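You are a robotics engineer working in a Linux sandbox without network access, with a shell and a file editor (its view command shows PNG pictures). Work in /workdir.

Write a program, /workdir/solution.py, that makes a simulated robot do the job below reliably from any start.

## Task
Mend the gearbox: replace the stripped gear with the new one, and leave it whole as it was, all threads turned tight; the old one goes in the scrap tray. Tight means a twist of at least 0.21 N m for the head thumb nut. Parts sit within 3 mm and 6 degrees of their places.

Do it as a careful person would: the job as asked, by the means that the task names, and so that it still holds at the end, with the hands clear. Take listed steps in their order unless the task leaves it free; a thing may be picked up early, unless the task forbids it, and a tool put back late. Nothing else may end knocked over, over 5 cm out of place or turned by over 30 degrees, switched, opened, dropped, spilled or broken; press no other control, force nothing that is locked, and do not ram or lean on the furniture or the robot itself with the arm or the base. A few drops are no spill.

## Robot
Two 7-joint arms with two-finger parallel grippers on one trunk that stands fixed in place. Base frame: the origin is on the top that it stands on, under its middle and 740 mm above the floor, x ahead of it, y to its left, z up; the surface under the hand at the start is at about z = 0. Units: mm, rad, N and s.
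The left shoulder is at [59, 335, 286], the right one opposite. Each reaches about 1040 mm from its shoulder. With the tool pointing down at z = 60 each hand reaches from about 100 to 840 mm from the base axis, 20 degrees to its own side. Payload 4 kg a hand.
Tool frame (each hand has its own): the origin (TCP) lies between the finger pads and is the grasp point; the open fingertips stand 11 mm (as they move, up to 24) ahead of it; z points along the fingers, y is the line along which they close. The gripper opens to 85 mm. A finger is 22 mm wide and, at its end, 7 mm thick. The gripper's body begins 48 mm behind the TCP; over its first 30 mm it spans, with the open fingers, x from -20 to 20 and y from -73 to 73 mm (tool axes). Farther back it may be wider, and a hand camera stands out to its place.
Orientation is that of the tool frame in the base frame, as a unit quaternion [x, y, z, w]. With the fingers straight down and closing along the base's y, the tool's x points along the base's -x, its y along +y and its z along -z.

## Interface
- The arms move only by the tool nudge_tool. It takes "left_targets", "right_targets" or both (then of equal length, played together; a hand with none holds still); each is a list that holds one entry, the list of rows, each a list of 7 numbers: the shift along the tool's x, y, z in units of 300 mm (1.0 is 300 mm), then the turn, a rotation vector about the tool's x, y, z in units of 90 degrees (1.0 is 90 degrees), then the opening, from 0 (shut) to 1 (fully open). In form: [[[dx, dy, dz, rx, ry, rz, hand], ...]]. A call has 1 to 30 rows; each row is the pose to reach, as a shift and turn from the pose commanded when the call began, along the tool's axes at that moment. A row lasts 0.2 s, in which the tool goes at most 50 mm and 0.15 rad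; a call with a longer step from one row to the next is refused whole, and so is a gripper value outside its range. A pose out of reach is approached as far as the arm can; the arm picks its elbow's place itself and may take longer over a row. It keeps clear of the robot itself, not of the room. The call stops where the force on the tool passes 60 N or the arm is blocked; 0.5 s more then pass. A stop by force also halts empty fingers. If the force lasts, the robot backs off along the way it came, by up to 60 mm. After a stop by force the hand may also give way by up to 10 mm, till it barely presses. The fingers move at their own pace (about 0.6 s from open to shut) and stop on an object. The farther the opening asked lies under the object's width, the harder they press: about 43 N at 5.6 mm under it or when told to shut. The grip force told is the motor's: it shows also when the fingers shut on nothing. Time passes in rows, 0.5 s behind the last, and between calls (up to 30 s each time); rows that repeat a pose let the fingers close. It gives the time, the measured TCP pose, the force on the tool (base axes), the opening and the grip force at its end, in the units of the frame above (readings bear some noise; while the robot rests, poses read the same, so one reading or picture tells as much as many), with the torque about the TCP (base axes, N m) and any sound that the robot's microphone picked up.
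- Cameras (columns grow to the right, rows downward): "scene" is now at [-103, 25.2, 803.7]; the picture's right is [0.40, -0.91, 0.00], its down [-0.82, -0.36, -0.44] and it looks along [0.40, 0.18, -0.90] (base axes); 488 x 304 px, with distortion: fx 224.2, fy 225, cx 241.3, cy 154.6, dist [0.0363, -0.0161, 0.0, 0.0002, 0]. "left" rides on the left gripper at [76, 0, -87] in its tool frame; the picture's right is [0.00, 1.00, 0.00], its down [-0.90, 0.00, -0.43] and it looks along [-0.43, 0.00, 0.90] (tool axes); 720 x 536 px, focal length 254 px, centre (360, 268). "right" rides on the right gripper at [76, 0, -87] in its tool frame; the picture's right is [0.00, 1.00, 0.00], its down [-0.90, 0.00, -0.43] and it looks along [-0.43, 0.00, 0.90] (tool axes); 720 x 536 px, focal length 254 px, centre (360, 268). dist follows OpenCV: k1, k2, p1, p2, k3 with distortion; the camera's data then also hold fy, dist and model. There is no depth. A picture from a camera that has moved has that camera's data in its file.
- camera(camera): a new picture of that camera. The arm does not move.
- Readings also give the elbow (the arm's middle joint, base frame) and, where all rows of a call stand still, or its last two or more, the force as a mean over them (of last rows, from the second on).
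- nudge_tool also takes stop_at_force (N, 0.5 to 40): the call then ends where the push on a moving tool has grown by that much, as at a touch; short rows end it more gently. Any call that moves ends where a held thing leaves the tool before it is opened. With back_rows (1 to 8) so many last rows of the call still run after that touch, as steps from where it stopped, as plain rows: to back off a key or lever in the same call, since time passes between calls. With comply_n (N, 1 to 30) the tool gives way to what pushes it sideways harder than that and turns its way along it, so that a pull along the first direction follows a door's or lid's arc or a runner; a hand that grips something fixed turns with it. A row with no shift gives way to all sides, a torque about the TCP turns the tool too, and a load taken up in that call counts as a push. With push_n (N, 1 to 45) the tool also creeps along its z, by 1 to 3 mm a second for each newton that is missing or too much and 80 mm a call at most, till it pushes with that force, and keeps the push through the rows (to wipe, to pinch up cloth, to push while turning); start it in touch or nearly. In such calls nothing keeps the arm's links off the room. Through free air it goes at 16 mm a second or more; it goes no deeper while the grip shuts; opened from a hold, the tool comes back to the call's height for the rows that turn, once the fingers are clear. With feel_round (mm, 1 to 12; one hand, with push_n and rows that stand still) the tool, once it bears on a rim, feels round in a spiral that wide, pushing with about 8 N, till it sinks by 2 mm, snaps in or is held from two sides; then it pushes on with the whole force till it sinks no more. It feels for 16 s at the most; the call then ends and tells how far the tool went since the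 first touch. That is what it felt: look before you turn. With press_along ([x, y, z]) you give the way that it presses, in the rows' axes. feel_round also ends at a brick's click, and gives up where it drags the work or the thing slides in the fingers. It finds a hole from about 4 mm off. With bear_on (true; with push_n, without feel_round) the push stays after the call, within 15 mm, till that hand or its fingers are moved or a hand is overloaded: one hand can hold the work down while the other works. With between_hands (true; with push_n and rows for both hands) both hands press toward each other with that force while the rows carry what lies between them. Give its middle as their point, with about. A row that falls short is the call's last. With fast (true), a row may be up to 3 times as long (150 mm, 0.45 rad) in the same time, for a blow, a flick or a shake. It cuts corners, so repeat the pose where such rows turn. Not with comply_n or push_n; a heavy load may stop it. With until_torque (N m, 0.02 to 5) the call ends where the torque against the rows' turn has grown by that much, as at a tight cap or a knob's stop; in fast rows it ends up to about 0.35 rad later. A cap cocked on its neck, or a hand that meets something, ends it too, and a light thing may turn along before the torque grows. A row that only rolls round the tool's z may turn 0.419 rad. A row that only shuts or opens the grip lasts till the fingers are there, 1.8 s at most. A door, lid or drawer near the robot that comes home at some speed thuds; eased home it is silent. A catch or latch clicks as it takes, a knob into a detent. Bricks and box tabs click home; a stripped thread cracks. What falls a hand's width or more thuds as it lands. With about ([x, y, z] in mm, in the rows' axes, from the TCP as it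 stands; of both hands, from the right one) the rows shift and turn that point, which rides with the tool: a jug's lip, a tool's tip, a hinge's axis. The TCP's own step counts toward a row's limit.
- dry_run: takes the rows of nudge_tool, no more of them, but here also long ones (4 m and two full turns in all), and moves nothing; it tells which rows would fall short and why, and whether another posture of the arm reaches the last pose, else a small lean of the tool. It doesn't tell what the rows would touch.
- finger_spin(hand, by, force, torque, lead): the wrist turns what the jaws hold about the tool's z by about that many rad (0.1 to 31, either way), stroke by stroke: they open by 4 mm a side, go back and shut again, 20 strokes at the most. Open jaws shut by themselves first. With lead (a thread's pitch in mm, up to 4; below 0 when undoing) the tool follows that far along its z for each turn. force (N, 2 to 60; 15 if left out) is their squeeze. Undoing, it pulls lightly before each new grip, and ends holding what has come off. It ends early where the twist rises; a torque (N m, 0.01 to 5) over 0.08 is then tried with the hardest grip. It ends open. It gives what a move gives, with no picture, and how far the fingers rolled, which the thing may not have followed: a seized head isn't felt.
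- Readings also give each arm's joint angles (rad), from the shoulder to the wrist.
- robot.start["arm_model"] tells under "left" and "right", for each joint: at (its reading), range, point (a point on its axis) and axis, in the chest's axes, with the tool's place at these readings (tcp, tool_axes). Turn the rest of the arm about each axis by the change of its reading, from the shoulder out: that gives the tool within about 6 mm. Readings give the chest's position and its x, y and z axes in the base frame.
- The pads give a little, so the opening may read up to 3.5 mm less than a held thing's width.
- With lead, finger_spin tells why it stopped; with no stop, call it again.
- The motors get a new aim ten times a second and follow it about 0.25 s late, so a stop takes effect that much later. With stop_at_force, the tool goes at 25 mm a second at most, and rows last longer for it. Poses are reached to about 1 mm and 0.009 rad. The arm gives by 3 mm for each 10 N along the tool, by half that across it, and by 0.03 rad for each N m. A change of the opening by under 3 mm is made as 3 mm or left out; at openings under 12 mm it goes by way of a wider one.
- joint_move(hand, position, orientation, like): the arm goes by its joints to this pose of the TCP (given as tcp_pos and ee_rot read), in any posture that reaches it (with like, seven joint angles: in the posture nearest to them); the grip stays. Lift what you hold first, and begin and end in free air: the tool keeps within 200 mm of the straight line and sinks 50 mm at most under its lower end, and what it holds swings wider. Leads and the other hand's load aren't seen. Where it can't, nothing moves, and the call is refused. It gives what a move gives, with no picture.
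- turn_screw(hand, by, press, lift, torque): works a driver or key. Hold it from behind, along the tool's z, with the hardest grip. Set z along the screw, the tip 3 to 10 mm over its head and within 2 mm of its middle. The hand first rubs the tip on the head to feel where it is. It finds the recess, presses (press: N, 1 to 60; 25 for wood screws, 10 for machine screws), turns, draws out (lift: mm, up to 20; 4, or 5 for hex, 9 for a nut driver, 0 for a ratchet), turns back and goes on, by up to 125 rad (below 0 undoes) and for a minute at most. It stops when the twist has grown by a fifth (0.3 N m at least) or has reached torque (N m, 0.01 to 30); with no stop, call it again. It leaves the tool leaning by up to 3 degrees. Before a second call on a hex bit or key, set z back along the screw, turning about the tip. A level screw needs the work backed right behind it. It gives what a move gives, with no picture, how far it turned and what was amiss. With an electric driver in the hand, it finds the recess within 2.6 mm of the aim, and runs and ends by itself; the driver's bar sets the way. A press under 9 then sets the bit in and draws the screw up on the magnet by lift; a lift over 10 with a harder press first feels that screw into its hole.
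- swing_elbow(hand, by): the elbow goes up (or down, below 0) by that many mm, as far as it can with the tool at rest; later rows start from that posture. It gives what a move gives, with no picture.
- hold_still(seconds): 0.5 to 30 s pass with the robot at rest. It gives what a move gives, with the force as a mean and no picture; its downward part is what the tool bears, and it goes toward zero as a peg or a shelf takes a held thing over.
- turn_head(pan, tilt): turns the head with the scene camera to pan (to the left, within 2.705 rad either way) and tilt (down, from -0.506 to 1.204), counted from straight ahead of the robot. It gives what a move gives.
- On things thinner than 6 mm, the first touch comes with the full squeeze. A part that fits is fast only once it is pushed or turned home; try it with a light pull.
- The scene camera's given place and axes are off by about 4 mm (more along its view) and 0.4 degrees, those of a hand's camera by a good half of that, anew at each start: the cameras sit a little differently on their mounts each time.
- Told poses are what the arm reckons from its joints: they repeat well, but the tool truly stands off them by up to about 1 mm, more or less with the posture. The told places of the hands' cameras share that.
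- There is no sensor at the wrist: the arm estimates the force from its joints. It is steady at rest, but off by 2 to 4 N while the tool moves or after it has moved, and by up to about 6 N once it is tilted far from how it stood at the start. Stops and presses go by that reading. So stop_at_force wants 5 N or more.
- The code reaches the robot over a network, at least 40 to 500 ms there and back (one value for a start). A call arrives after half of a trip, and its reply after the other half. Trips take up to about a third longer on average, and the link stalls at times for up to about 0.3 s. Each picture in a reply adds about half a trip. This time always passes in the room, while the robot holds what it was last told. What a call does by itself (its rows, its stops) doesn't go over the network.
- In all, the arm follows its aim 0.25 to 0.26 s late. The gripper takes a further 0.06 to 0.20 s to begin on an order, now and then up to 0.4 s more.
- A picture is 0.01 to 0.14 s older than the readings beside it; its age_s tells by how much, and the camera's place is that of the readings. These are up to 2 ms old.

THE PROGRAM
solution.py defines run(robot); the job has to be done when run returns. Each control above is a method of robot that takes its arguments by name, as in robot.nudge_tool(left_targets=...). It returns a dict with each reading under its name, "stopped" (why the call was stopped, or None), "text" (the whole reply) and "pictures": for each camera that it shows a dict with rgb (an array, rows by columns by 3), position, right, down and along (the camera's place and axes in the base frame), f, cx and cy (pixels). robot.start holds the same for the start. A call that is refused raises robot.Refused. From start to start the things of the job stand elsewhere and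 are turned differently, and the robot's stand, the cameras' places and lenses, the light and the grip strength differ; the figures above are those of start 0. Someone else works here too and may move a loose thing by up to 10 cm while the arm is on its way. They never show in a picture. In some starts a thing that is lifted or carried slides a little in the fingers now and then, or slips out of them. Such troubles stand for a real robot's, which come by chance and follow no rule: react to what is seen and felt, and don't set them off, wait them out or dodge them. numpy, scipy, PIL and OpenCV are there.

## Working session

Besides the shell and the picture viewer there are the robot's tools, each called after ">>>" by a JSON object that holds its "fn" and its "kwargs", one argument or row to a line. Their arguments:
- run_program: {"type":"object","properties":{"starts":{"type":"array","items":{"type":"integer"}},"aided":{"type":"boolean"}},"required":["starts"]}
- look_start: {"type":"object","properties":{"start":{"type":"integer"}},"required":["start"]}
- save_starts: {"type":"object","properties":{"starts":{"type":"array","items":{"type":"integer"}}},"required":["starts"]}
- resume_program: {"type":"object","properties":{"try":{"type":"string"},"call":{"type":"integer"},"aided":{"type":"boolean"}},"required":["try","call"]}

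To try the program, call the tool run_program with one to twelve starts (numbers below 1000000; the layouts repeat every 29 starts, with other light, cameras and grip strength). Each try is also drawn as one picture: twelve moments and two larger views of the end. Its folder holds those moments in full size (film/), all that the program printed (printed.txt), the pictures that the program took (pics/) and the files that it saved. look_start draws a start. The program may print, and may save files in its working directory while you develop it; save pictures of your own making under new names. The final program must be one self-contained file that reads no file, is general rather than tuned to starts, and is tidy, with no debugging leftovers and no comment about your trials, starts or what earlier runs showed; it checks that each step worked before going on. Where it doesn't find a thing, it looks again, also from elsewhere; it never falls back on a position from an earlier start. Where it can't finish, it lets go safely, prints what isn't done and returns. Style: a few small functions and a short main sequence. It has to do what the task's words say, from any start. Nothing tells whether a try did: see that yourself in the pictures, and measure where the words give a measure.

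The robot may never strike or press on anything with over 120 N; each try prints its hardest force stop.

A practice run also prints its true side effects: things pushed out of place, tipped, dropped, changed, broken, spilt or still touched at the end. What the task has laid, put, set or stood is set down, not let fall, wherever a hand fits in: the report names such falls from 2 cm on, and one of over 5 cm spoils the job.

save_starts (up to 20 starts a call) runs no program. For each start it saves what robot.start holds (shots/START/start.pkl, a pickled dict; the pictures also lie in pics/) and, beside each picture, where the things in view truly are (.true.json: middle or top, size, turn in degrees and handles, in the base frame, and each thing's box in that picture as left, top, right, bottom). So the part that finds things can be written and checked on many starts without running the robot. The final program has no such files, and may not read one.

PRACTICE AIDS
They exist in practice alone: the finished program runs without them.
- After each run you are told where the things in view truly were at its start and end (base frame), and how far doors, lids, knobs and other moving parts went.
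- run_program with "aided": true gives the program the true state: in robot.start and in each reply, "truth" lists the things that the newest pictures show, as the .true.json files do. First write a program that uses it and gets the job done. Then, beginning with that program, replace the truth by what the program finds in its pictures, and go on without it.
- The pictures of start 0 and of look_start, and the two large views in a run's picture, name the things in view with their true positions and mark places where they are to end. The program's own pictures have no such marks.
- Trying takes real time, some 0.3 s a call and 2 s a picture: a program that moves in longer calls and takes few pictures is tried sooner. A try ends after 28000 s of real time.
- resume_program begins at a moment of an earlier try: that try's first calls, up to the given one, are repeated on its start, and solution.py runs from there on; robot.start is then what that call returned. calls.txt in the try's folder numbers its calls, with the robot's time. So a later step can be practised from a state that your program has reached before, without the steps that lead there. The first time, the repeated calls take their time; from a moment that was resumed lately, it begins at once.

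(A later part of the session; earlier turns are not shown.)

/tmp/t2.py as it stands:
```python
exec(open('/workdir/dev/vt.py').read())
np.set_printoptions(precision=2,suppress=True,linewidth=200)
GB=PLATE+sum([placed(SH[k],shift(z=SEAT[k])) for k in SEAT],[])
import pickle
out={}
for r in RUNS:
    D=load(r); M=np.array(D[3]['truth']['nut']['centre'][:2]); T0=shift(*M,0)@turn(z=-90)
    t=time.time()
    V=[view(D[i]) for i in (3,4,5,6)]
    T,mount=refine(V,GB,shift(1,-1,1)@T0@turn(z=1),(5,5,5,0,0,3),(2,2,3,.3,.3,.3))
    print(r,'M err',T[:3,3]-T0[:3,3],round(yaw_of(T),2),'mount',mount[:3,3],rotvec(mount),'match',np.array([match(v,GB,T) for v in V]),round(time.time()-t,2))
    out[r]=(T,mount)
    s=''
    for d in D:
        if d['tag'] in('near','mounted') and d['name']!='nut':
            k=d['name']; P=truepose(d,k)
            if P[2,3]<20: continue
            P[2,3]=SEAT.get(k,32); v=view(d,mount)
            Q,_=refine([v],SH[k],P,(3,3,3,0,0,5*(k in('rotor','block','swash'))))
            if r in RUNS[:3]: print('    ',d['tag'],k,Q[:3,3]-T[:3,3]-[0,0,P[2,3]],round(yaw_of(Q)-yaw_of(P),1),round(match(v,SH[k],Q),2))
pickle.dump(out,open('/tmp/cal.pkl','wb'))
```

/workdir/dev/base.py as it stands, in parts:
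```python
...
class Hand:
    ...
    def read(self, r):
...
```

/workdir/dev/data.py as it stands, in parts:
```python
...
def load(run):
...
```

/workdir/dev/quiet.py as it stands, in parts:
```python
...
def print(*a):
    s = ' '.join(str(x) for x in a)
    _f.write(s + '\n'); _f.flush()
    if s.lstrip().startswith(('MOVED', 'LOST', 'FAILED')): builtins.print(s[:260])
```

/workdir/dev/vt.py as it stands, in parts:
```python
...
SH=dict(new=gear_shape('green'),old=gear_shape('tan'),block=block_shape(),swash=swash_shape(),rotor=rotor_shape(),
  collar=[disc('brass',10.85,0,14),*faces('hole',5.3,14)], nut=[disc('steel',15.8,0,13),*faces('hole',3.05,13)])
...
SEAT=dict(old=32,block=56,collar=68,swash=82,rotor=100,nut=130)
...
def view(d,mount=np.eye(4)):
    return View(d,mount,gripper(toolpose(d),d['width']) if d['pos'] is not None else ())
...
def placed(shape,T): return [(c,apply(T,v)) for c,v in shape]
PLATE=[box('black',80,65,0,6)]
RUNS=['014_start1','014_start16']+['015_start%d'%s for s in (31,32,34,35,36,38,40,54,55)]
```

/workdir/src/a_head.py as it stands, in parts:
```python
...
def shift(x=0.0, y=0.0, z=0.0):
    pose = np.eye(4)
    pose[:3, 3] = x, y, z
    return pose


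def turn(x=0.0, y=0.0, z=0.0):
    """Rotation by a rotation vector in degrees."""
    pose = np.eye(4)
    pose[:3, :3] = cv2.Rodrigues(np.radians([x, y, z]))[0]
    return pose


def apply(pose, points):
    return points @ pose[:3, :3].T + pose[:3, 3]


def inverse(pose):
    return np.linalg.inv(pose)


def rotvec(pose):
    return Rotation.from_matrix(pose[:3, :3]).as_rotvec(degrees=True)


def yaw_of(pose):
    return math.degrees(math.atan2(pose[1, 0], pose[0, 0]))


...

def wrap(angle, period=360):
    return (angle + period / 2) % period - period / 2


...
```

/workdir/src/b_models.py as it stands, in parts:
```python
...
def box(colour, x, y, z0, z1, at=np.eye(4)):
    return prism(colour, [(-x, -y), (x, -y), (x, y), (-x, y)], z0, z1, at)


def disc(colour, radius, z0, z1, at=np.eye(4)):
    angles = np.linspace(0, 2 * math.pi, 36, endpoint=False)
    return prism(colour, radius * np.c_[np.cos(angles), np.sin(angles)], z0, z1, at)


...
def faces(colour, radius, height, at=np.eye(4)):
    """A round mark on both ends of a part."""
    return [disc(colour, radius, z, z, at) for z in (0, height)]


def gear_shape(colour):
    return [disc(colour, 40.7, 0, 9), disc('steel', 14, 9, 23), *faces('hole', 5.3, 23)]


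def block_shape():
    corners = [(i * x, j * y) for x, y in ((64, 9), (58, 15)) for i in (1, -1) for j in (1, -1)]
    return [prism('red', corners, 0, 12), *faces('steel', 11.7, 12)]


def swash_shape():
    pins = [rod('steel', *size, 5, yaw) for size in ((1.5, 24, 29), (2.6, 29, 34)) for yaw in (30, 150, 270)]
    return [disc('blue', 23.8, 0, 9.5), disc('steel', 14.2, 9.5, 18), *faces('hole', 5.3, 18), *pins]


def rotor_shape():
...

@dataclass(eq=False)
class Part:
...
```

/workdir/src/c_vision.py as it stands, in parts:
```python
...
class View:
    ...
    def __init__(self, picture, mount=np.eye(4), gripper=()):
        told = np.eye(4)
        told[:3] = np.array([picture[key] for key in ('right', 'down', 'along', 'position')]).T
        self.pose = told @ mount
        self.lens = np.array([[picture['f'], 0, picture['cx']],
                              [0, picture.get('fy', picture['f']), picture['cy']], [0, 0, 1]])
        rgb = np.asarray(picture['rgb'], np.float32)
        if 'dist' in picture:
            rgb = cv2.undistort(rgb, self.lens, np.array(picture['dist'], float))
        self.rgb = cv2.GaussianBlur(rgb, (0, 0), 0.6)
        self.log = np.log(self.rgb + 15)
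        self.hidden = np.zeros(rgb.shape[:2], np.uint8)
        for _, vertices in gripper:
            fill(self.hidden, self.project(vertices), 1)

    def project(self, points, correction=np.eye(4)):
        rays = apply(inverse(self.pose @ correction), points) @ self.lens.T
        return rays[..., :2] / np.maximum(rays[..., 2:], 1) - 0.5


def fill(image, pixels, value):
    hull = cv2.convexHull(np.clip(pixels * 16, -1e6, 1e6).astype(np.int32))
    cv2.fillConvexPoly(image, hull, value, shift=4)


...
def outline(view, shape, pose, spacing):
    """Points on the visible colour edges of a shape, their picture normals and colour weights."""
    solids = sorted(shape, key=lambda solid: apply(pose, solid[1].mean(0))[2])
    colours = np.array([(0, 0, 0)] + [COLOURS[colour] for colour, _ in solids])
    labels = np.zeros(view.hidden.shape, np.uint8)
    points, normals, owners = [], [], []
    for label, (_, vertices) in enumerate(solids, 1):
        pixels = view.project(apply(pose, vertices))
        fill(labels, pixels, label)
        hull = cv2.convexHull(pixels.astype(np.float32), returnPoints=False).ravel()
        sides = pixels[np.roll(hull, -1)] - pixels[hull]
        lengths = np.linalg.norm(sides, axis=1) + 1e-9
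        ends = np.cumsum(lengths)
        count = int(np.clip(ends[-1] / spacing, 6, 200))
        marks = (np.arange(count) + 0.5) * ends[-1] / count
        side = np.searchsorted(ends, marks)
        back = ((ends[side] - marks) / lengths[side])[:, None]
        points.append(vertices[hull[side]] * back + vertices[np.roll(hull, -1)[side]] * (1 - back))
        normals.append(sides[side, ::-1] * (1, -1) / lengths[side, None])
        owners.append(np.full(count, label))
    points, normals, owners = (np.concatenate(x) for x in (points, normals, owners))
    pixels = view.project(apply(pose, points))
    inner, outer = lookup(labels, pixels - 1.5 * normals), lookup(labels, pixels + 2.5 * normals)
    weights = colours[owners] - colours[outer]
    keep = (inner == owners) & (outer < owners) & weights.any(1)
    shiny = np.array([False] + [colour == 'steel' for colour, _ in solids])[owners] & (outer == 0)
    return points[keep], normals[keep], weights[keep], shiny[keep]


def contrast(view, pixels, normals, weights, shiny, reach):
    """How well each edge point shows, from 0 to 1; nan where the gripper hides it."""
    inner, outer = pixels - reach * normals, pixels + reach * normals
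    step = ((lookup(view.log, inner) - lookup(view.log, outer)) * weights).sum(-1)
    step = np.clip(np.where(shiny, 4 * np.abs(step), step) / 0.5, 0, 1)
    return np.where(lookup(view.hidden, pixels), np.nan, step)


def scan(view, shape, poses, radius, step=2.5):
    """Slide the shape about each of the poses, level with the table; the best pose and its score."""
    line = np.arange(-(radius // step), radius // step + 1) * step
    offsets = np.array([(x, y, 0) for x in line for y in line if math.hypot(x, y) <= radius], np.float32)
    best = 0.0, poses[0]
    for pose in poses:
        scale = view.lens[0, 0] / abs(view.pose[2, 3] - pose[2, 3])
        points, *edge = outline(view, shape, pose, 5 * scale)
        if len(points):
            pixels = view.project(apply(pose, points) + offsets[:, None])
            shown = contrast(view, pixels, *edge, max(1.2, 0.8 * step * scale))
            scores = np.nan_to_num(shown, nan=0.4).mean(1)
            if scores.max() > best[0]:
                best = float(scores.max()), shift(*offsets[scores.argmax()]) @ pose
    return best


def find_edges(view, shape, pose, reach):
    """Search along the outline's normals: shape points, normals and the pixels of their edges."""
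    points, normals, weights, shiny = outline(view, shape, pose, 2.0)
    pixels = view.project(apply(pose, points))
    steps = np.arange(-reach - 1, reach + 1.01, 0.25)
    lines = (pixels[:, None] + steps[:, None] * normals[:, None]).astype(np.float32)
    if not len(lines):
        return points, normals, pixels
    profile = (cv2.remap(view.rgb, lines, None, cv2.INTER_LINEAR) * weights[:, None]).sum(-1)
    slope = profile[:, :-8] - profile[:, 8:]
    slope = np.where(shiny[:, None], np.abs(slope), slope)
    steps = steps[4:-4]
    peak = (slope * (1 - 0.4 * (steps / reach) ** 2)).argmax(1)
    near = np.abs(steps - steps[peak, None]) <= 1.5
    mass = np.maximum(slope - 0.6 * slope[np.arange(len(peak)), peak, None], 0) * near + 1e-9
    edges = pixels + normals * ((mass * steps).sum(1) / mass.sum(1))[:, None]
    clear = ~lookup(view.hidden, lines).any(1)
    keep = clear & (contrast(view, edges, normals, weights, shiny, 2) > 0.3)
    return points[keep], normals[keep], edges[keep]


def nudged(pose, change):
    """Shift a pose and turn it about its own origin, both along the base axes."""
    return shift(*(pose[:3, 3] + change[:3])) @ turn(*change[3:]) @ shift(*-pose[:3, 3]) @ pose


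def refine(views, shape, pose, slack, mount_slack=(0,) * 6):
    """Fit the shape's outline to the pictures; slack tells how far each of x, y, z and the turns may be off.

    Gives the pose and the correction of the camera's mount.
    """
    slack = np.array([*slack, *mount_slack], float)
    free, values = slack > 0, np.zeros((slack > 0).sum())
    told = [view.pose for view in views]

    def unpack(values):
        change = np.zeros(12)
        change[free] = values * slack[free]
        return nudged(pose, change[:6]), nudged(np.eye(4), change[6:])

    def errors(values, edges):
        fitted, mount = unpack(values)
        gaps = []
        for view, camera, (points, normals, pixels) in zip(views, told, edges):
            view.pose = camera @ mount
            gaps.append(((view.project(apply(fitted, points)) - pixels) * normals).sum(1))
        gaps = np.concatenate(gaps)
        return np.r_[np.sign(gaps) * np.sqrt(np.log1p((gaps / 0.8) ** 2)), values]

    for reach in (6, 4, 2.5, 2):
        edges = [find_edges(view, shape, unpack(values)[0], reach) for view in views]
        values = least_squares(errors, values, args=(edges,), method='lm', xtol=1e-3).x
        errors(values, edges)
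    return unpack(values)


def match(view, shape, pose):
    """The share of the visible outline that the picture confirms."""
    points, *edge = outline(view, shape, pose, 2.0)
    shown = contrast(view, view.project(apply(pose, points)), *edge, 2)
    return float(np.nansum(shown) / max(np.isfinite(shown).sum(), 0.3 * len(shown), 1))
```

View /workdir/m.png

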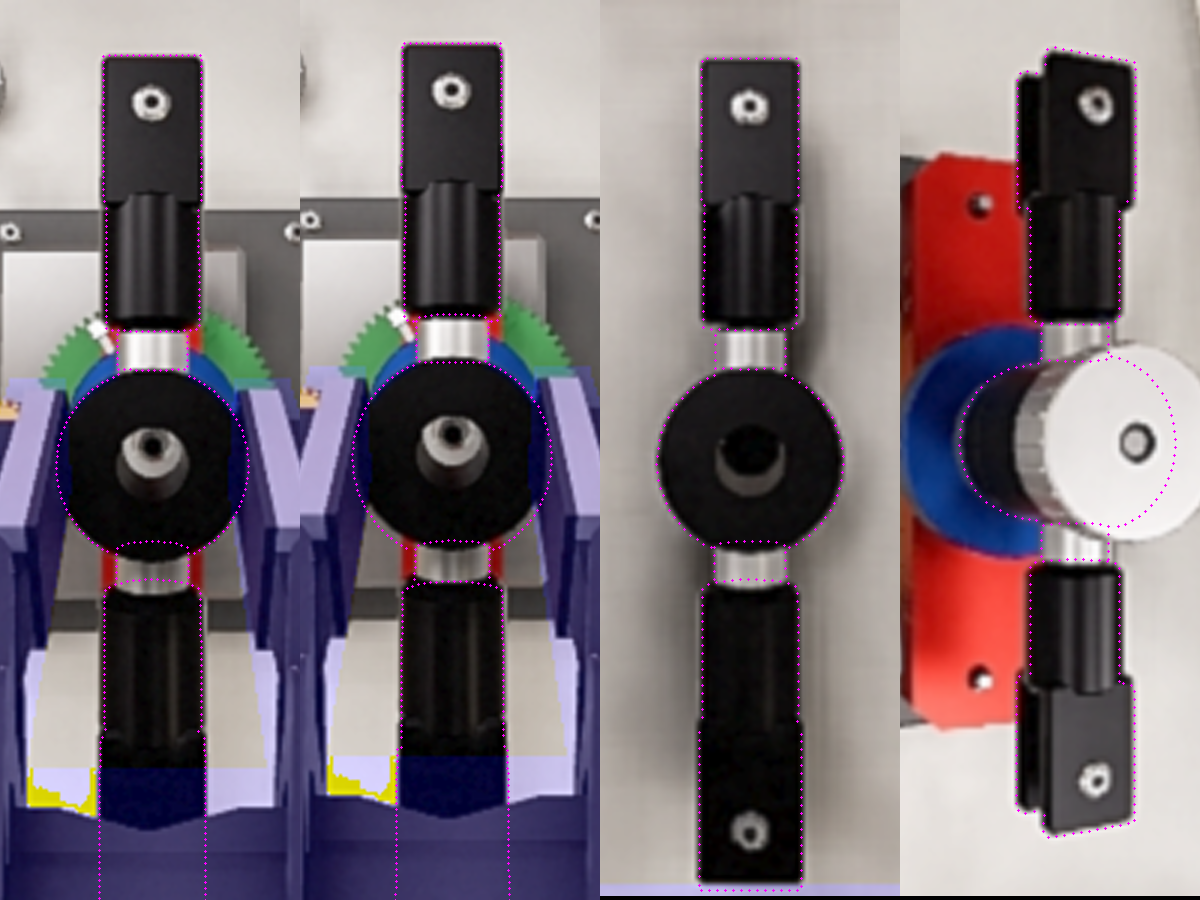

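```bash
cd /workdir && python - <<'EOF'
s=open('src/c_vision.py').read()
s=s.replace("solids = sorted(shape, key=lambda solid: apply(pose, solid[1].mean(0))[2])","solids = sorted(shape, key=lambda solid: round((solid[1] @ np.round(pose[2, :3])).max(), 3))")
open('src/c_vision.py','w').write(s)
EOF
python /tmp/t2.py | grep -v "^    " | cut -c1-100 | head -4;  python /tmp/t4.py | grep -v collar.\\[ | tail -32
```

```text
014_start1 M err [-0.3  -0.28 -0.58] -89.92 mount [ 0.06 -3.4  -4.3 ] [ 0.12 -0.07  0.1 ] match [0.9
014_start16 M err [-0.22  0.34 -0.09] -90.27 mount [ 0.19  0.15 -0.71] [-0.11 -0.14  0.1 ] match [0.
015_start31 M err [-0.04 -0.69 -1.31] -89.84 mount [ 0.3   0.36 -2.07] [ 0.16  0.09 -0.2 ] match [0.
015_start32 M err [-0.33 -0.56 -1.48] -89.81 mount [ 0.9  -2.6   3.65] [-0.03 -0.14 -0.15] match [0.
014_start1 lifted swash [ 0.4  -0.57  0.68 -0.49  0.17 -7.49  0.92  0.69]
015_start32 carried old [-1.6  -0.54  0.39 -0.59  1.69  0.    0.82  0.61]
015_start54 lifted swash [-0.26  0.03 -0.25 -1.72 -0.06 -0.57  0.77  0.63]
015_start55 lifted swash [-0.08 -0.05  0.03 -0.51  0.01 -2.91  0.77  0.62]
nut 45 mean [ 0.01  0.1   0.56 -0.27  0.01  0.    0.87  0.75] 
    sd [0.33 0.55 0.59 0.28 0.37 0.   0.09 0.05] 
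    repeat [0.02 0.04 0.06 0.03 0.03 0.   0.   0.02] min match 0.67
rotor 44 mean [ 0.07  0.08  0.47  0.71 -0.02  0.09  0.95  0.69] 
    sd [0.33 0.49 0.71 0.59 0.24 0.16 0.01 0.04] 
    repeat [0.01 0.02 0.06 0.06 0.03 0.   0.   0.06] min match 0.92
swash 44 mean [ 0.15 -0.17  0.08 -0.5  -0.07 -0.12  0.85  0.66] 
    sd [0.34 0.33 0.51 0.63 0.44 0.98 0.08 0.06] 
    repeat [0.02 0.01 0.02 0.03 0.06 0.24 0.   0.02] min match 0.74
collar 44 mean [-0.01 -0.07 -0.6   0.38 -0.    0.    0.98  0.78] 
    sd [0.36 0.38 2.42 0.39 0.09 0.   0.02 0.04] 
    repeat [0.01 0.04 0.15 0.09 0.02 0.   0.   0.02] min match 0.92
block 44 mean [ 0.09 -0.38  0.2  -0.87 -0.17  0.05  0.99  0.71] 
    sd [0.37 0.41 0.5  0.3  0.26 0.19 0.01 0.04] 
    repeat [0.   0.   0.01 0.01 0.01 0.   0.   0.04] min match 0.96
old 22 mean [-0.35 -0.33 -0.77 -1.17  0.94  0.    0.77  0.54] 
    sd [0.5  0.4  1.04 0.72 0.94 0.   0.06 0.04] 
    repeat [0.04 0.03 0.07 0.07 0.11 0.   0.   0.02] min match 0.65
new 22 mean [-0.01 -0.34 -0.65 -0.96  0.49  0.    0.89  0.64] 
    sd [0.35 0.54 0.91 0.84 0.58 0.   0.04 0.04] 
    repeat [0.08 0.06 0.24 0.2  0.24 0.   0.01 0.02] min match 0.83
```

```bash
cd /workdir && python - <<'EOF'
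s=open('src/c_vision.py').read()
a=s.index('def scan'); b=s.index('def find_edges')
s=s[:a]+'''def scan(view, shape, poses, radius, step):
    """Slide the shape level about each of the poses; the best score and its pose."""
    line = np.arange(-(radius // step), radius // step + 1) * step
    grid = np.stack(np.meshgrid(line, line, [0]), -1).reshape(-1, 3)
    grid = grid[np.linalg.norm(grid, axis=1) <= radius]
    best = 0.0, poses[0]
    for pose in poses:
        scale = view.lens[0, 0] / abs(view.pose[2, 3] - pose[2, 3])
        points, *edge = outline(view, shape, pose, 3 * scale)
        if len(points) < 12:
            continue
        offsets = grid
        for stride, keep in ((len(points) // 12, 100 + len(grid) // 50), (1, 1)):
            pixels = view.project(apply(pose, points[::stride]) + offsets[:, None])
            shown = contrast(view, pixels, *(x[::stride] for x in edge), max(1.2, 0.8 * step * scale))
            scores = np.nan_to_num(shown, nan=0.4).mean(1)
            offsets = offsets[np.argsort(-scores)[:keep]]
        if scores.max() > best[0]:
            best = float(scores.max()), shift(*offsets[0]) @ pose
    return best


'''+s[b:]
open('src/c_vision.py','w').write(s)
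EOF
cat > /tmp/t6.py <<'EOF'
exec(open('/workdir/dev/vt.py').read())
np.set_printoptions(precision=2,suppress=True,linewidth=200)
GB=PLATE+sum([placed(SH[k],shift(z=SEAT[k])) for k in SEAT],[])
TRAY=[box('red',65,65,0,26)]
for r in RUNS:
    D=load(r); s=r
    for name,sh,per,views in (('nut',GB,180,(1,2)),('new',SH['new'],0,(1,)),('tray',TRAY,90,(1,))):
        for i in views:
            d=D[i]; v=view(d); t=time.time()
            c=shift(280,0 if i==1 else -150,0)
            sc,P=scan(v,sh,[c@turn(z=y) for y in range(0,per or 1,10)],450,5)
            sc2,P=scan(v,sh,[P@turn(z=y) for y in ((-8,-4,0,4,8) if per else (0,))],25,2)
            Q,_=refine([v],sh,P,(5,5,0,0,0,5*(per>0)))
            tr=d['truth'].get(name)
            s+=f" | {name}{i} {sc:.2f} {sc2:.2f} m{match(v,sh,Q):.2f} e{np.linalg.norm(Q[:2,3]-tr['centre'][:2]) if tr else -1:.0f} {wrap(yaw_of(Q)-tr['yaw'],per) if per and tr else 0:.0f} t{time.time()-t:.1f}"
    print(s)
EOF
python /tmp/t6.py
```

```text
014_start1 | nut1 0.74 0.72 m0.81 e6 0 t2.3 | nut2 0.85 0.82 m0.86 e3 0 t1.9 | new1 0.96 0.92 m1.00 e4 0 t0.1 | tray1 0.73 0.76 m0.98 e3 0 t0.8
014_start16 | nut1 0.73 0.76 m0.82 e3 -0 t2.2 | nut2 0.86 0.84 m0.86 e0 -0 t1.7 | new1 0.97 0.94 m1.00 e2 0 t0.1 | tray1 0.85 0.88 m0.99 e3 -0 t0.7
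015_start31 | nut1 0.82 0.80 m0.85 e1 -0 t2.1 | nut2 0.82 0.84 m0.87 e1 -0 t1.8 | new1 1.00 0.94 m1.00 e1 0 t0.1 | tray1 0.57 0.80 m0.99 e1 -0 t0.7
015_start32 | nut1 0.77 0.78 m0.82 e1 -0 t1.9 | nut2 0.79 0.83 m0.86 e2 -0 t1.7 | new1 1.00 0.92 m0.97 e1 0 t0.1 | tray1 0.65 0.87 m0.99 e3 0 t0.7
015_start34 | nut1 0.83 0.81 m0.85 e1 0 t1.8 | nut2 0.82 0.84 m0.86 e1 0 t1.6 | new1 0.98 0.97 m1.00 e0 0 t0.1 | tray1 0.70 0.83 m0.99 e1 0 t0.6
015_start35 | nut1 0.77 0.75 m0.83 e4 -0 t2.0 | nut2 0.83 0.82 m0.85 e1 0 t1.7 | new1 0.98 0.92 m0.96 e2 0 t0.1 | tray1 0.74 0.82 m0.99 e1 -0 t0.7
015_start36 | nut1 0.74 0.76 m0.82 e6 -0 t1.9 | nut2 0.86 0.84 m0.87 e4 -0 t1.8 | new1 1.00 0.98 m1.00 e3 0 t0.1 | tray1 0.74 0.86 m1.00 e4 -0 t0.6
015_start38 | nut1 0.75 0.76 m0.83 e3 0 t2.1 | nut2 0.86 0.82 m0.88 e2 0 t1.6 | new1 1.00 0.98 m1.00 e3 0 t0.1 | tray1 0.98 0.94 m0.99 e3 0 t0.6
015_start40 | nut1 0.75 0.75 m0.80 e1 0 t2.0 | nut2 0.81 0.81 m0.84 e2 0 t1.9 | new1 1.00 0.94 m1.00 e0 0 t0.1 | tray1 0.90 0.80 m0.99 e1 0 t0.7
015_start54 | nut1 0.80 0.79 m0.85 e3 -0 t1.9 | nut2 0.86 0.84 m0.89 e1 0 t1.9 | new1 1.00 0.98 m1.00 e2 0 t0.1 | tray1 0.67 0.78 m0.99 e2 0 t0.7
015_start55 | nut1 0.74 0.79 m0.84 e4 -0 t2.1 | nut2 0.86 0.85 m0.87 e2 -0 t1.8 | new1 1.00 0.99 m1.00 e2 0 t0.1 | tray1 0.64 0.86 m1.00 e1 -0 t0.7
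```

```bash
cd /workdir && python - <<'EOF'
import re,glob,numpy as np,collections
E=collections.defaultdict(list); msgs=collections.Counter()
for f in glob.glob('runs/015_start*/verbose.txt'):
    if '33' in f: continue
    for l in open(f):
        m=re.match(r'(\w+) l t .*err \[([^]]*)\] \[([^]]*)\] F \[([^]]*)\].* q \[[^]]*\] (.*)',l)
        if m:
            E[m[1]].append([float(x) for x in (m[2]+' '+m[3]+' '+m[4]).split()])
            msgs[(m[1],re.sub(r'[\d.]+','N',m[5])[:330])]+=1
np.set_printoptions(precision=2,suppress=True,linewidth=200)
for k,v in E.items(): v=np.array(v); print(k,len(v),'mean',v.mean(0),'sd',v.std(0))
for k,v in msgs.items():
    if k[1]!='[]': print(v,k)
EOF
grep -h "spin" runs/015_start31/verbose.txt | cut -c1-420
```

```text
cal 33 mean [ 0.05 -0.08  0.   -0.01 -0.08 -0.09 -0.23 -0.19 -0.18] sd [0.4  0.35 0.34 0.16 0.12 0.16 0.93 1.04 1.08]
undo 99 mean [-0.04 -0.06  0.77 -0.23 -0.06  0.16 -0.22  1.83  0.89] sd [0.39 0.43 0.34 0.13 0.12 0.17 1.62 2.08 1.42]
pull 99 mean [-0.06 -0.07  0.01 -0.19 -0.06  0.13 -0.04  0.76 -0.54] sd [0.4  0.43 0.13 0.14 0.15 0.32 1.24 1.69 1.22]
back 11 mean [ 0.1  -0.15  0.12  0.05 -0.05  0.17  0.08 -0.03 -0.45] sd [0.28 0.33 0.41 0.12 0.13 0.09 1.2  0.69 0.84]
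carried 61 mean [-0.05 -0.39 -0.24  0.05 -0.01  0.03 -0.59  0.18 -0.7 ] sd [0.44 0.46 0.4  0.13 0.1  0.15 1.04 0.98 1.22]
put 60 mean [ 0.25 -0.72  0.   -0.02 -0.02  0.01 -0.39  0.23  0.49] sd [0.42 0.41 0.   0.14 0.1  0.14 1.19 1.06 1.26]
at 107 mean [ 0.01 -0.46 -0.19  0.01  0.01 -0.03 -0.6   0.14  0.24] sd [0.43 0.42 0.36 0.13 0.11 0.14 1.13 1.12 1.34]
up 51 mean [-0.01 -0.27  0.15  0.02 -0.02 -0.07 -0.42 -0.08 -1.38] sd [0.33 0.3  0.45 0.13 0.1  0.13 1.02 1.07 1.54]
down 55 mean [ 0.07 -0.69  0.07 -0.05 -0.02 -0.05 -0.66  0.15  0.64] sd [0.55 0.4  0.48 0.14 0.11 0.13 1.15 1.01 1.46]
spin 27 mean [ 0.    0.    0.    0.    0.    0.   -0.46 -0.23 -0.16] sd [0.   0.   0.   0.   0.   0.   0.94 0.99 0.9 ]
LOST 2 mean [ 0.    0.    0.    0.    0.    0.   -1.3   2.05  0.8 ] sd [0.   0.   0.   0.   0.   0.   1.5  0.85 0.1 ]
88 ('pull', '["stopped in row N (left hand): the force on the tool changed by as much as was asked; the commanded pose now lies on the row\'s line, as far along as the tool got"]')
60 ('put', '["stopped in row N (left hand): the force on the tool changed by as much as was asked; the commanded pose now lies on the row\'s line, as far along as the tool got"]')
54 ('down', '["stopped in row N (left hand): the force on the tool changed by as much as was asked; the commanded pose now lies on the row\'s line, as far along as the tool got"]')
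18 ('spin', "['fingers rolled: N', 'strokes: N']")
9 ('spin', "['fingers rolled: N', 'strokes: N', 'stopped: the twist at the wrist rose to the torque asked for']")
1 ('up', "['stopped in row N (left hand): the held thing left the tool; the commanded pose is now the measured one']")
1 ('LOST', "['stopped in row N (left hand): the held thing left the tool; the commanded pose is now the measured one']")
1 ('at', '["stopped in row N (left hand): the force on the tool changed by as much as was asked; the commanded pose now lies on the row\'s line, as far along as the tool got"]')
1 ('carried', "['heard: thud', 'stopped in row N (left hand): the held thing left the tool; the commanded pose is now the measured one']")
1 ('LOST', "['heard: thud', 'stopped in row N (left hand): the held thing left the tool; the commanded pose is now the measured one']")
spin l t 468.2 pos [314.5 -90.6 158. ] err [0. 0. 0.] [0. 0. 0.] F [-0.9  0.2 -0.4] T [ 0.    0.   -0.09] w 44.8 0.0 q [ 0.44  0.84 -1.08  1.56  0.78  1.22  2.88] ['fingers rolled: 15.533', 'strokes: 6']
spin l t 540.1 pos [314.7 -90.4 155. ] err [0. 0. 0.] [0. 0. 0.] F [-0.6  1.3 -0.9] T [-0.07  0.01  0.02] w 44.8 0.1 q [ 0.43  0.86 -1.1   1.56  0.79  1.22  2.87] ['fingers rolled: 15.708', 'strokes: 6']
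spin l t 589.0 pos [314.8 -90.6 153.1] err [0. 0. 0.] [0. 0. 0.] F [-1.   0.2  0.7] T [ 0.   -0.01 -0.16] w 44.8 0.2 q [ 0.71  0.64 -0.5   1.57  0.32  1.01  0.77] ['fingers rolled: 6.51', 'strokes: 5', 'stopped: the twist at the wrist rose to the torque asked for']
```

```bash
cd /workdir && ls runs/006_start0 runs/015_start31 | head -30; grep -rh "finger_spin" runs/0*_start0/*.py 2>/dev/null | sort | uniq -c | cut -c1-250; grep -rh "fingers rolled" runs/0*_start0/printed.txt | sed 's/ T \[[^]]*\]//; s/  */ /g' | cut -c1-380 | head -12; grep -h "^yaw for" runs/01[45]*/{verbose,printed}.txt 2>/dev/null | grep -v " 90 " | cut -c1-150
```

```text
runs/006_start0:
calls.txt
film
film.png
pics
printed.txt
solution.py

runs/015_start31:
calls.txt
film
film.png
log.pkl
pics
printed.txt
solution.py
verbose.txt
      1         L.read(robot.finger_spin(hand='left', by=-25, force=30, lead=-1.0)); L.sync(); L.show('spin')
      1         R.read(robot.finger_spin(hand='right', by=-25, force=30, lead=-1.0)); R.sync(); R.show('spin'); R.snap(); R.truth('nut', 'rotor head'); L.snap()
spin r t 83.0 pos [314.7 -89.7 156.2] err [0. 0. 0.] [0. 0. 0.] F [ 0.1 -0.7 0.2] w 47.6 0.1 q [-0.13 0.93 -1.58 2.03 1. 1.31 3.06] ['fingers rolled: -14.312', 'strokes: 6']
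spin r t 154.5 pos [315.2 -90. 158.4] err [0. 0. 0.] [0. 0. 0.] F [ 0.4 -1. -0.7] w 47.6 0.1 q [-0.13 0.97 -1.61 2.01 1. 1.36 3.06] ['fingers rolled: -12.566', 'strokes: 5']
spin r t 223.8 pos [315.4 -89.6 165.2] err [0. 0. 0.] [0. 0. 0.] F [ 0.4 -0.3 -1. ] w 31.9 43.0 q [-0.12 1.02 -1.68 2.01 1.03 1.43 3.01] ['fingers rolled: -12.566', 'strokes: 5', 'stopped: it has come off its thread and is still held']
spin l t 80.1 pos [315.6 -90.6 157.1] err [0. 0. 0.] [0. 0. 0.] F [ 0.1 1.3 -0.2] w 47.6 0.1 q [ 1.6 0.74 1. 1.6 -0.68 1.18 -3.06] ['the right forearm leant on something, up to 19 N', 'fingers rolled: -13.631', 'strokes: 6']
spin l t 151.6 pos [315.2 -90.7 158.4] err [0. 0. 0.] [0. 0. 0.] F [ 1.4 0.6 -0.1] w 47.6 0.0 q [ 1.6 0.74 0.99 1.59 -0.66 1.18 -3.07] ['fingers rolled: -12.566', 'strokes: 5']
spin l t 220.6 pos [315.3 -90.1 165.3] err [0. 0. 0.] [0. 0. 0.] F [ 0.9 -0.8 -1.2] w 31.9 43.0 q [ 1.64 0.77 1.1 1.59 -0.73 1.24 -3.01] ['fingers rolled: -12.566', 'strokes: 5', 'stopped: it has come off its thread and is still held']
yaw for old [253. 325.] 50 0.4 [-0.68  0.73 -0.4   2.27 -0.01  0.64  2.59]
yaw for new [193.  65.] 30 0.6 [ 0.29  0.74 -0.4   2.24 -0.47  0.47  2.44]
yaw for old [219. 324.] 20 0.7 [-0.45  0.73 -0.4   2.29  0.2   0.7   2.68]
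yaw for new [166. -13.] 40 0.5 [ 0.51  0.74 -0.4   2.24 -0.83  0.35  2.44]
yaw for old [241. 279.] 40 0.6 [-0.47  0.73 -0.4   2.3  -0.04  0.6   2.59]
yaw for new [158. 120.] 10 0.8 [ 0.31  0.73 -0.4   2.29 -0.24  0.54  2.52]
yaw for old [288. 285.] 60 0.3 [-0.6   0.73 -0.4   2.26 -0.19  0.57  2.52]
yaw for new [172.  34.] 30 0.6 [ 0.41  0.74 -0.4   2.24 -0.57  0.44  2.43]
yaw for old [248. 261.] 40 0.5 [-0.41  0.73 -0.4   2.29 -0.08  0.6   2.57]
yaw for new [195.  69.] 30 0.6 [ 0.28  0.74 -0.4   2.24 -0.46  0.48  2.45]
yaw for old [288. 229.] 60 0.3 [-0.43  0.73 -0.4   2.3  -0.35  0.49  2.51]
yaw for new [237.  63.] 50 0.4 [ 0.17  0.73 -0.4   2.29 -0.74  0.37  2.5 ]
yaw for old [326. 263.] 70 0.2 [-0.56  0.74 -0.4   2.23 -0.34  0.53  2.46]
yaw for new [216.  14.] 50 0.4 [ 0.34  0.73 -0.4   2.26 -0.89  0.34  2.49]
yaw for old [288. 347.] 80 0.1 [-0.9   0.73 -0.4   2.3  -0.25  0.53  2.53]
yaw for new [213.  75.] 40 0.5 [ 0.2   0.73 -0.4   2.29 -0.59  0.42  2.49]
yaw for old [251. 309.] 50 0.4 [-0.64  0.73 -0.4   2.29 -0.04  0.6   2.58]
yaw for new [212. 100.] 30 0.6 [ 0.17  0.74 -0.4   2.25 -0.38  0.51  2.46]
yaw for old [221. 270.] 20 0.7 [-0.28  0.73 -0.4   2.29  0.08  0.65  2.63]
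yaw for new [116.  78.] 10 0.86 [ 0.5   0.73 -0.4   2.3  -0.4   0.47  2.51]
yaw for old [167.  49.] 30 0.6 [ 0.38  0.73 -0.4   2.28 -0.59  0.42  2.48]
yaw for new [116. 214.] -60 3.4 [ 0.78  0.72 -0.4   2.36  0.33  0.66  2.71]
```

```bash
cd /workdir && python - <<'EOF'
s=open('src/b_models.py').read()
a=s.index('@dataclass')
s=s[:a]+'''def placed(shape, pose):
    return [(colour, apply(pose, vertices)) for colour, vertices in shape]


def cloud(shape, spacing=5.0):
    """Points that fill the bounding box of each solid."""
    grids = [np.meshgrid(*(np.linspace(low, high, 2 + int((high - low) / spacing))
                           for low, high in zip(vertices.min(0), vertices.max(0)))) for _, vertices in shape]
    return np.concatenate([np.stack(grid, -1).reshape(-1, 3) for grid in grids])


@dataclass(eq=False)
class Rest:
    """A way in which a part can lie, and how the jaws take it then."""
    pose: np.ndarray                # of the part, over what it lies on
    period: int                     # turn after which it looks the same; 0 if it is round
    width: float = 0.0              # between the jaws
    lip: float = 0.0                # the fingers stay this far above what it lies on
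    places: tuple = ((0, 0),)       # where the jaws can take it


@dataclass(eq=False)
class Part:
    name: str
    shape: list
    seat: float                     # height of its foot in the gearbox
    rests: list                     # upright first
    pitch: float = 30.0             # lean of the hand at which the mast passes the palm
    pose: np.ndarray = None
    lost: bool = False

    @property
    def period(self):
        return self.rests[0].period

    def rest(self):
        return max(self.rests, key=lambda rest: rest.pose[2, :3] @ np.abs(self.pose[2, :3])
                   if rest.pose[2, 1] > 0.5 else rest.pose[2, :3] @ self.pose[2, :3])


def overturned(height):
    return shift(z=height) @ turn(x=180)


def sideways(radius, height):
    return shift(z=radius) @ turn(x=90) @ shift(z=-height / 2)


def make_gear(name, colour):
    return Part(name, gear_shape(colour), 32, [Rest(UPRIGHT, 0, 28, 10), Rest(overturned(23), 0, 83, 15)])


def make_stack():
    """What sits on the mast above the gear, from the bottom up."""
    ends = ((35, 0), (-35, 0))
    return [
        Part('bearing block', block_shape(), 56,
             [Rest(UPRIGHT, 180, 30, 1.5, ((0, 0), *ends)), Rest(overturned(12), 180, 30, 1.5, ends),
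              Rest(sideways(15, 12), 360, 12, 8, ends)]),
        Part('shaft collar', [disc('brass', 10.9, 0, 14), *faces('hole', 5.3, 14)], 68,
             [Rest(UPRIGHT, 0, 22, 1.5), Rest(sideways(11, 14), 180)]),
        Part('swash plate', swash_shape(), 82, [Rest(UPRIGHT, 120, 28, 11), Rest(overturned(18), 120, 48, 9)]),
        Part('rotor head', rotor_shape(), 100,
             [Rest(UPRIGHT, 180, 30, 7), Rest(overturned(30), 180, 16, 2, ((42, 0), (-42, 0))),
              Rest(sideways(15, 30), 360, 16, 7, ((42, -5), (-42, -5)))]),
        Part('thumb nut', [disc('steel', 15.8, 0, 13), *faces('hole', 3.05, 13)], 130,
             [Rest(UPRIGHT, 0, 32, 1.5), Rest(sideways(16, 13), 180)], pitch=0),
    ]


UPRIGHT = np.eye(4)
MAST_TOP = 142
TRAY_FLOOR = 4
PLATE = [box('black', 80, 65, 0, 6)]
HOUSING = [box('steel', 66, 48, 6, 30, shift(y=5)), disc('brass', 8, 30, 44, shift(y=47))]
POSTS = [disc('steel', radius, 30, top, shift(x)) for x in (-53, 53) for radius, top in ((7, 56), (2, 70))]
MAST = [disc('steel', 5, 30, MAST_TOP)]
TRAY = [box('red', 65, 65, 0, 26)]
TRAY_WALLS = [box('red', 65, 65, 0, TRAY_FLOOR),
              *(box('red', 2.5, 65, 0, 26, turn(z=yaw) @ shift(62.5)) for yaw in range(0, 360, 90))]


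'''
open('src/b_models.py','w').write(s)

s=open('src/c_vision.py').read()
a=s.index('def scan'); b=s.index('def find_edges')
s=s[:a]+'''def around(radius, step):
    """Level offsets on a grid within a radius."""
    line = np.arange(-(radius // step), radius // step + 1) * step
    grid = np.stack(np.meshgrid(line, line, [0.0]), -1).reshape(-1, 3)
    return grid[np.linalg.norm(grid, axis=1) <= radius]


def scan(view, shape, poses, offsets, step):
    """Try the shape at each pose with each offset; the best score and its pose."""
    best = 0.0, poses[0]
    for pose in poses:
        scale = view.lens[0, 0] / abs(view.pose[2, 3] - pose[2, 3])
        points, *edge = outline(view, shape, pose, 2 * scale)
        if len(points) < 12:
            continue
        left = offsets
        for stride, keep in ((max(1, len(points) // 14), 100 + len(offsets) // 50), (1, 1)):
            pixels = view.project(apply(pose, points[::stride]) + left[:, None])
            shown = contrast(view, pixels, *(x[::stride] for x in edge), max(1.2, 0.8 * step * scale))
            scores = np.nan_to_num(shown, nan=0.4).mean(1)
            left = left[np.argsort(-scores)[:keep]]
        if scores.max() > best[0]:
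            best = float(scores.max()), shift(*left[0]) @ pose
    return best


'''+s[b:]
s=s.replace('''        self.hidden = np.zeros(rgb.shape[:2], np.uint8)
        for _, vertices in gripper:
            fill(self.hidden, self.project(vertices), 1)
''','''        self.hidden = np.zeros(rgb.shape[:2], np.uint8)
        self.hidden[[0, -1]] = self.hidden[:, [0, -1]] = 1
        self.hide(gripper)

    def hide(self, shape):
        for _, vertices in shape:
            fill(self.hidden, self.project(vertices), 1)
''')
s=s.replace('''    def project(self, points, correction=np.eye(4)):
        rays = apply(inverse(self.pose @ correction), points) @ self.lens.T''','''    def project(self, points):
        rays = apply(inverse(self.pose), points) @ self.lens.T''')
s+='''def track(view, shape, pose, period, radius=8.0, rise=0.0):
    """Measure a shape that is about at pose; how well it matches, and its pose."""
    turns = range(-9, 10, 3) if period else [0]
    _, pose = scan(view, shape, [nudged(pose, [0, 0, 0, 0, 0, yaw]) for yaw in turns], around(radius, 1.3), 1.3)
    pose, _ = refine([view], shape, pose, (3, 3, rise, 0, 0, 4 * bool(period)))
    return match(view, shape, pose), pose


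'''
s=s.replace("return shift(*(pose[:3, 3] + change[:3]))","return shift(*(pose[:3, 3] + change[:3]))")
a=s.index('def nudged'); b=s.index('def refine')
nud=s[a:b]; s=s[:a]+s[b:]
open('src/c_vision.py','w').write(s)
h=open('src/a_head.py').read()
h=h.replace('def wrap(',nud+'def wrap(')
open('src/a_head.py','w').write(h)
EOF
cat > src/d_hand.py <<'EOF'
# ---------------------------------------------------------------- hand

class Setback(Exception):
    """A step did not work out and may be tried again."""


class Unfinished(Exception):
    """The job cannot be finished."""


def tool(yaw, pitch=0.0):
    """Fingers down; with pitch the wrist leans toward yaw and the camera comes over the fingertips."""
    return turn(z=yaw) @ turn(y=180 + pitch)


def tip_ahead(opening):
    """How far the fingertips stand ahead of the TCP."""
    return 53 * math.sqrt(1 - (opening / 114 - 0.079) ** 2) - 28.8


def pinch(yaw, pitch, width, lip):
    """The tool's pose for taking an upright thing at the origin, fingertips at the height lip."""
    side = 1 if pitch >= 0 else -1
    inset = side * (4.5 if pitch else 11)
    return turn(z=yaw) @ shift(inset, 0, lip) @ tool(0, pitch) @ shift(11 * side, 0, -tip_ahead(width))


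def jaws(opening):
    """Fingers and palm in the tool's frame."""
    tip, solids = tip_ahead(opening), [box('black', 19, 64, -80, -50)]
    for side in (1, -1):
        solids += [box('black', 11, 3.8, tip - 38, tip, shift(y=side * (opening / 2 + 3.6))),
                   box('black', 14, 14, -60, tip - 33, shift(y=side * (opening / 2 + 15)))]
    return solids


WRIST = [box('black', 38, 38, -300, -85), box('black', 30, 22, -115, -75, shift(68))]


def steps(start, goal, length):
    """Poses along the straight way from start to goal, each short enough for a row."""
    change = np.r_[goal[:3, 3] - start[:3, 3], rotvec(goal @ inverse(start))]
    count = max(1, math.ceil(np.linalg.norm(change[:3]) / length), math.ceil(np.linalg.norm(change[3:]) / 8))
    return [nudged(start, change * k / count) for k in range(1, count + 1)]


class Hand:
    """One arm; pose is where it is told to be, measured where it reads."""

    def __init__(self, robot, side):
        self.robot, self.side = robot, side
        self.held = self.offset = None
        self.read(robot.start)
        self.pose, self.opening = self.measured, 85.0

    def read(self, reply):
        self.text = reply['text']
        self.width = reply[self.side + '_gripper_width']
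        self.joints = reply[self.side + '_joint angles']
        self.measured = shift(*reply[self.side + '_tcp_pos'])
        self.measured[:3, :3] = Rotation.from_quat(reply[self.side + '_ee_rot']).as_matrix()
        if self.held:
            self.held.pose = self.measured @ self.offset
        return reply

    def call(self, control, **arguments):
        """Use a control that moves the arm by itself."""
        try:
            self.read(getattr(self.robot, control)(hand=self.side, **arguments))
        except self.robot.Refused as refusal:
            raise Setback(f'{control} was refused: {refusal}')
        self.pose = self.measured

    def rows(self, path):
        moves = [inverse(self.pose) @ pose for pose in path]
        rows = [np.r_[move[:3, 3] / 300, rotvec(move) / 90, self.opening / 85].tolist() for move in moves]
        return {self.side + '_targets': [rows]}

    def follow(self, path, **options):
        """Play the poses as rows; True if a touch ended the way."""
        for first in range(0, len(path), 22):
            part, width = path[first:first + 22], self.width
            reply = self.read(self.robot.nudge_tool(**self.rows(part), **options))
            if self.held and self.opening == 0 and self.width < width - 4:
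                self.held.lost, name, self.held = True, self.held.name, None
                self.pose = self.measured if reply['stopped'] else part[-1]
                raise Setback(f'the {name} slipped out of the fingers')
            if 'changed by as much' in self.text:
                way = part[-1][:3, 3] - self.pose[:3, 3]
                self.pose = shift(*way * (way @ (self.measured - self.pose)[:3, 3]) / (way @ way)) @ self.pose
                return True
            if reply['stopped'] or 'out of reach' in self.text:
                self.pose = self.measured
                raise Setback(reply['stopped'] or 'a pose was out of reach')
            self.pose = part[-1]
        return False

    def move(self, goal, length=25.0, **options):
        return self.follow(steps(self.pose, goal, length), **options)

    def feel(self, rise, force):
        """Go straight up or down until the force has grown by so much; True at a touch."""
        return self.move(shift(z=rise) @ self.pose, 4.0, stop_at_force=force)

    def grip(self, opening):
        self.opening = min(85.0, opening)
        self.follow([self.pose])

    def unwind(self, wrist):
        """Roll back until the last joint is about at the given angle, in rad."""
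        angle = math.degrees(wrist - self.joints[6])
        self.follow([self.pose @ turn(z=a) for a in np.linspace(0, angle, 2 + int(abs(angle) / 8))[1:]])

    def reaches(self, *poses):
        return 'short' not in self.robot.dry_run(**self.rows(poses))['text']

    def rest_at(self, pose, posture):
        """Go by the joints to a pose in free air."""
        self.call('joint_move', position=pose[:3, 3].tolist(), like=posture,
                  orientation=Rotation.from_matrix(pose[:3, :3]).as_quat().tolist())

    def bulk(self, opening=None):
        """Points that fill the hand and what it holds, in the tool's frame."""
        points = np.r_[cloud(jaws(opening or self.width), 4), cloud(WRIST, 10)]
        return np.r_[points, apply(self.offset, cloud(self.held.shape))] if self.held else points


EOF
cat > /tmp/probe.py <<'EOF'
def run(robot):
    L=Hand(robot,'left'); R=Hand(robot,'right')
    print(L.joints,R.joints)
    R.rest_at(shift(330,-480,430)@tool(0),[-0.9,0.2,-0.3,1.4,0,1.5,2.0]); print(R.text[:600])
    L.rest_at(shift(280,200,330)@tool(70,25),[0.0,0.4,-0.4,1.8,-0.3,0.8,1.9]); print(L.joints, L.measured[:3,3])
    for xy in ((116,214),(116,78),(167,49),(201,181),(205,278),(145,-290),(100,-200),(150,-18),(396,221),(330,-380)):
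        out=[]
        for yaw in range(-75,211,15):
            g=shift(*xy)@pinch(yaw,30,28,10)
            r=robot.dry_run(**L.rows([shift(z=60)@g,g])); out.append('.' if 'short' in r['text'] and 'no row' not in r['text'] else str(yaw))
            if xy==(116,214) and yaw in(-60,90,0): print(yaw,{k:v for k,v in r.items() if k!='pictures'})
        print(xy,' '.join(out))
EOF
cat src/a_head.py src/b_models.py src/c_vision.py src/d_hand.py /tmp/probe.py > solution.py; python -c "import solution"
```

```text
(no output)
```

>>> {"fn": "run_program", "kwargs": {
  "starts": [33],
  "aided": true
}}

```text
start 33: the program ran to its end; ended at 62 s after 202 calls; force stops 0; side effects: none; picture: runs/017_start33/film.png
truly, at the start (base frame, mm): new gear middle [167.0, 193.0, 12.0], turned 156.0 degrees; bearing block middle [315.0, -90.0, 62.0], turned -90.0 degrees; swash plate middle [310.0, -90.0, 91.0], turned -90.0 degrees; rotor head middle [315.0, -90.0, 115.0], turned -90.0 degrees; head thumb nut middle [315.0, -90.0, 136.0], turned -90.0 degrees; stripped gear middle [315.0, -90.0, 44.0], turned -90.0 degrees; scrap tray top [315.0, 352.0, 4.0], turned -87.0 degrees; tail rotor middle [620.0, 124.0, 541.0], turned to -0.0 degrees (shut 0.0, open 360.0); leaflet middle [527.0, 138.0, 133.0], turned -86.0 degrees; scrap tray middle [315.0, 352.0, 13.0], turned -87.0 degrees
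truly, at the end (base frame, mm): new gear middle [167.0, 193.0, 12.0], turned 156.0 degrees; bearing block middle [315.0, -90.0, 62.0], turned -90.0 degrees; swash plate middle [310.0, -90.0, 91.0], turned -90.0 degrees; rotor head middle [315.0, -90.0, 115.0], turned -90.0 degrees; head thumb nut middle [315.0, -90.0, 136.0], turned -90.0 degrees; stripped gear middle [315.0, -90.0, 44.0], turned -90.0 degrees; scrap tray top [315.0, 352.0, 4.0], turned -87.0 degrees; blue tool box lid middle [623.0, -445.0, 270.0], turned to -0.0 degrees (shut 0.0, open 100.0); leaflet middle [527.0, 138.0, 133.0], turned -86.0 degrees; scrap tray middle [315.0, 352.0, 13.0], turned -87.0 degrees; folded orange t-shirt middle [320.0, -473.0, 31.0], turned -89.0 degrees; folded orange t-shirt middle [328.0, -468.0, 10.0], turned -91.0 degrees; blue tool box middle [631.0, -448.0, 115.0], turned 65.0 degrees
truly, parts that move: tail rotor turns from 0 (shut) to 360 (open) degrees: -0 at the start, -0 to -0 on the way, -0 at the end; blue tool box lid turns from 0 (shut) to 100 (open) degrees: -0 at the start, -0 to -0 on the way, -0 at the end
e': [128.0, 30.0, 12.0], 'yaw': -90.0, 'tilt': 0, 'foot_top_z': [56.0, 68.0]}, {'name': 'swash plate', 'centre': [310.0, -90.0, 91.0], 'size': [62.0, 58.0, 18.0], 'yaw': -90.0, 'tilt': 0, 'foot_top_z': [82.0, 100.0]}, {'name': 'rotor head', 'centre': [315.0, -90.0, 115.0], 'size': [134.0, 30.0, 30.0], 'yaw': -90.0, 'tilt': 0, 'foot_top_z': [100.0, 130.0]}, {'name': 'head thumb nut', 'centre': [315.0, -90.0, 136.0], 'size': [32.0, 32.0, 13.0], 'yaw': -90.0, 'tilt': 0, 'foot_top_z': [130.0, 143.0]}, {'name': 'stripped gear', 'centre': [315.0, -90.0, 44.0], 'size': [83.0, 83.0, 23.0], 'yaw': -90.0, 'tilt': 0, 'foot_top_z': [32.0, 55.0]}, {'name':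 'scrap tray', 'top': [315.0, 352.0, 4.0], 'size': [120.0, 120.0], 'yaw': -87.0}, {'name': 'blue tool box lid', 'centre': [623.0, -445.0, 270.0], 'handles': [[703.0, -511.0, 273.0]], 'moves': 'turns', 'axis': [-0.42, -0.91, 0.0], 'pivot': [538.0, -405.0, 230.0], 'now': -0.0, 'shut_open': [0.0, 100.0]}, {'name': 'leaflet', 'centre': [527.0, 138.0, 133.0], 'size': [420.0, 193.0, 265.0], 'yaw': -86.0, 'tilt': 0, 'foot_top_z': [0.0, 265.0]}, {'name': 'scrap tray', 'centre': [315.0, 352.0, 13.0], 'size': [130.0, 130.0, 26.0], 'yaw': -87.0, 'tilt': 0, 'foot_top_z': [0.0, 26.0]}, {'name': 'folded orange t-shirt', 'centre': [320.0, -473.0, 31.0], 'size': [215.0, 244.0, 21.0], 'yaw': -89.0, 'tilt': 0, 'foot_top_z': [21.0, 41.0]}, {'name': 'tail rotor', 'centre': [620.0, 124.0, 541.0], 'moves': 'turns', 'axis': [0.0, 1.0, 0.0], 'pivot': [629.0, 125.0, 568.0], 'now': -0.0, 'shut_open': [0.0, 360.0]}, {'name': 'folded orange t-shirt', 'centre': [328.0, -468.0, 10.0], 'size': [215.0, 244.0, 21.0], 'yaw': -91.0, 'tilt': 0, 'foot_top_z': [-2.0, 22.0]}, {'name': 'blue tool box', 'centre': [631.0, -448.0, 115.0], 'size': [260.0, 200.0, 230.0], 'yaw': 65.0, 'tilt': 0, 'foot_top_z': [0.0, 230.0]}]}
(116, 214) -75 -60 -45 -30 -15 0 . . . . . . . . . . . . . .
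(116, 78) -75 -60 -45 -30 -15 0 15 30 . . . . . . . . . . . .
(167, 49) -75 -60 -45 -30 -15 0 15 30 45 60 . . . . . . . . . .
(201, 181) -75 -60 -45 -30 -15 0 15 30 45 . . . . . . . . . . .
(205, 278) -75 -60 -45 -30 -15 0 15 30 45 60 . . . . . . . . . .
(145, -290) . . . . -15 0 15 30 45 60 75 . . . . . . . . .
(100, -200) . . . -30 -15 0 15 30 45 60 75 90 105 . 135 150 165 180 . .
(150, -18) -75 -60 -45 -30 -15 0 15 30 45 60 75 . . . . . . . . .
(396, 221) -75 -60 -45 -30 -15 0 15 30 45 60 75 90 105 120 . . . . . 210
(330, -380) . . . . . . . . 45 60 75 90 105 120 135 150 . . . .
```

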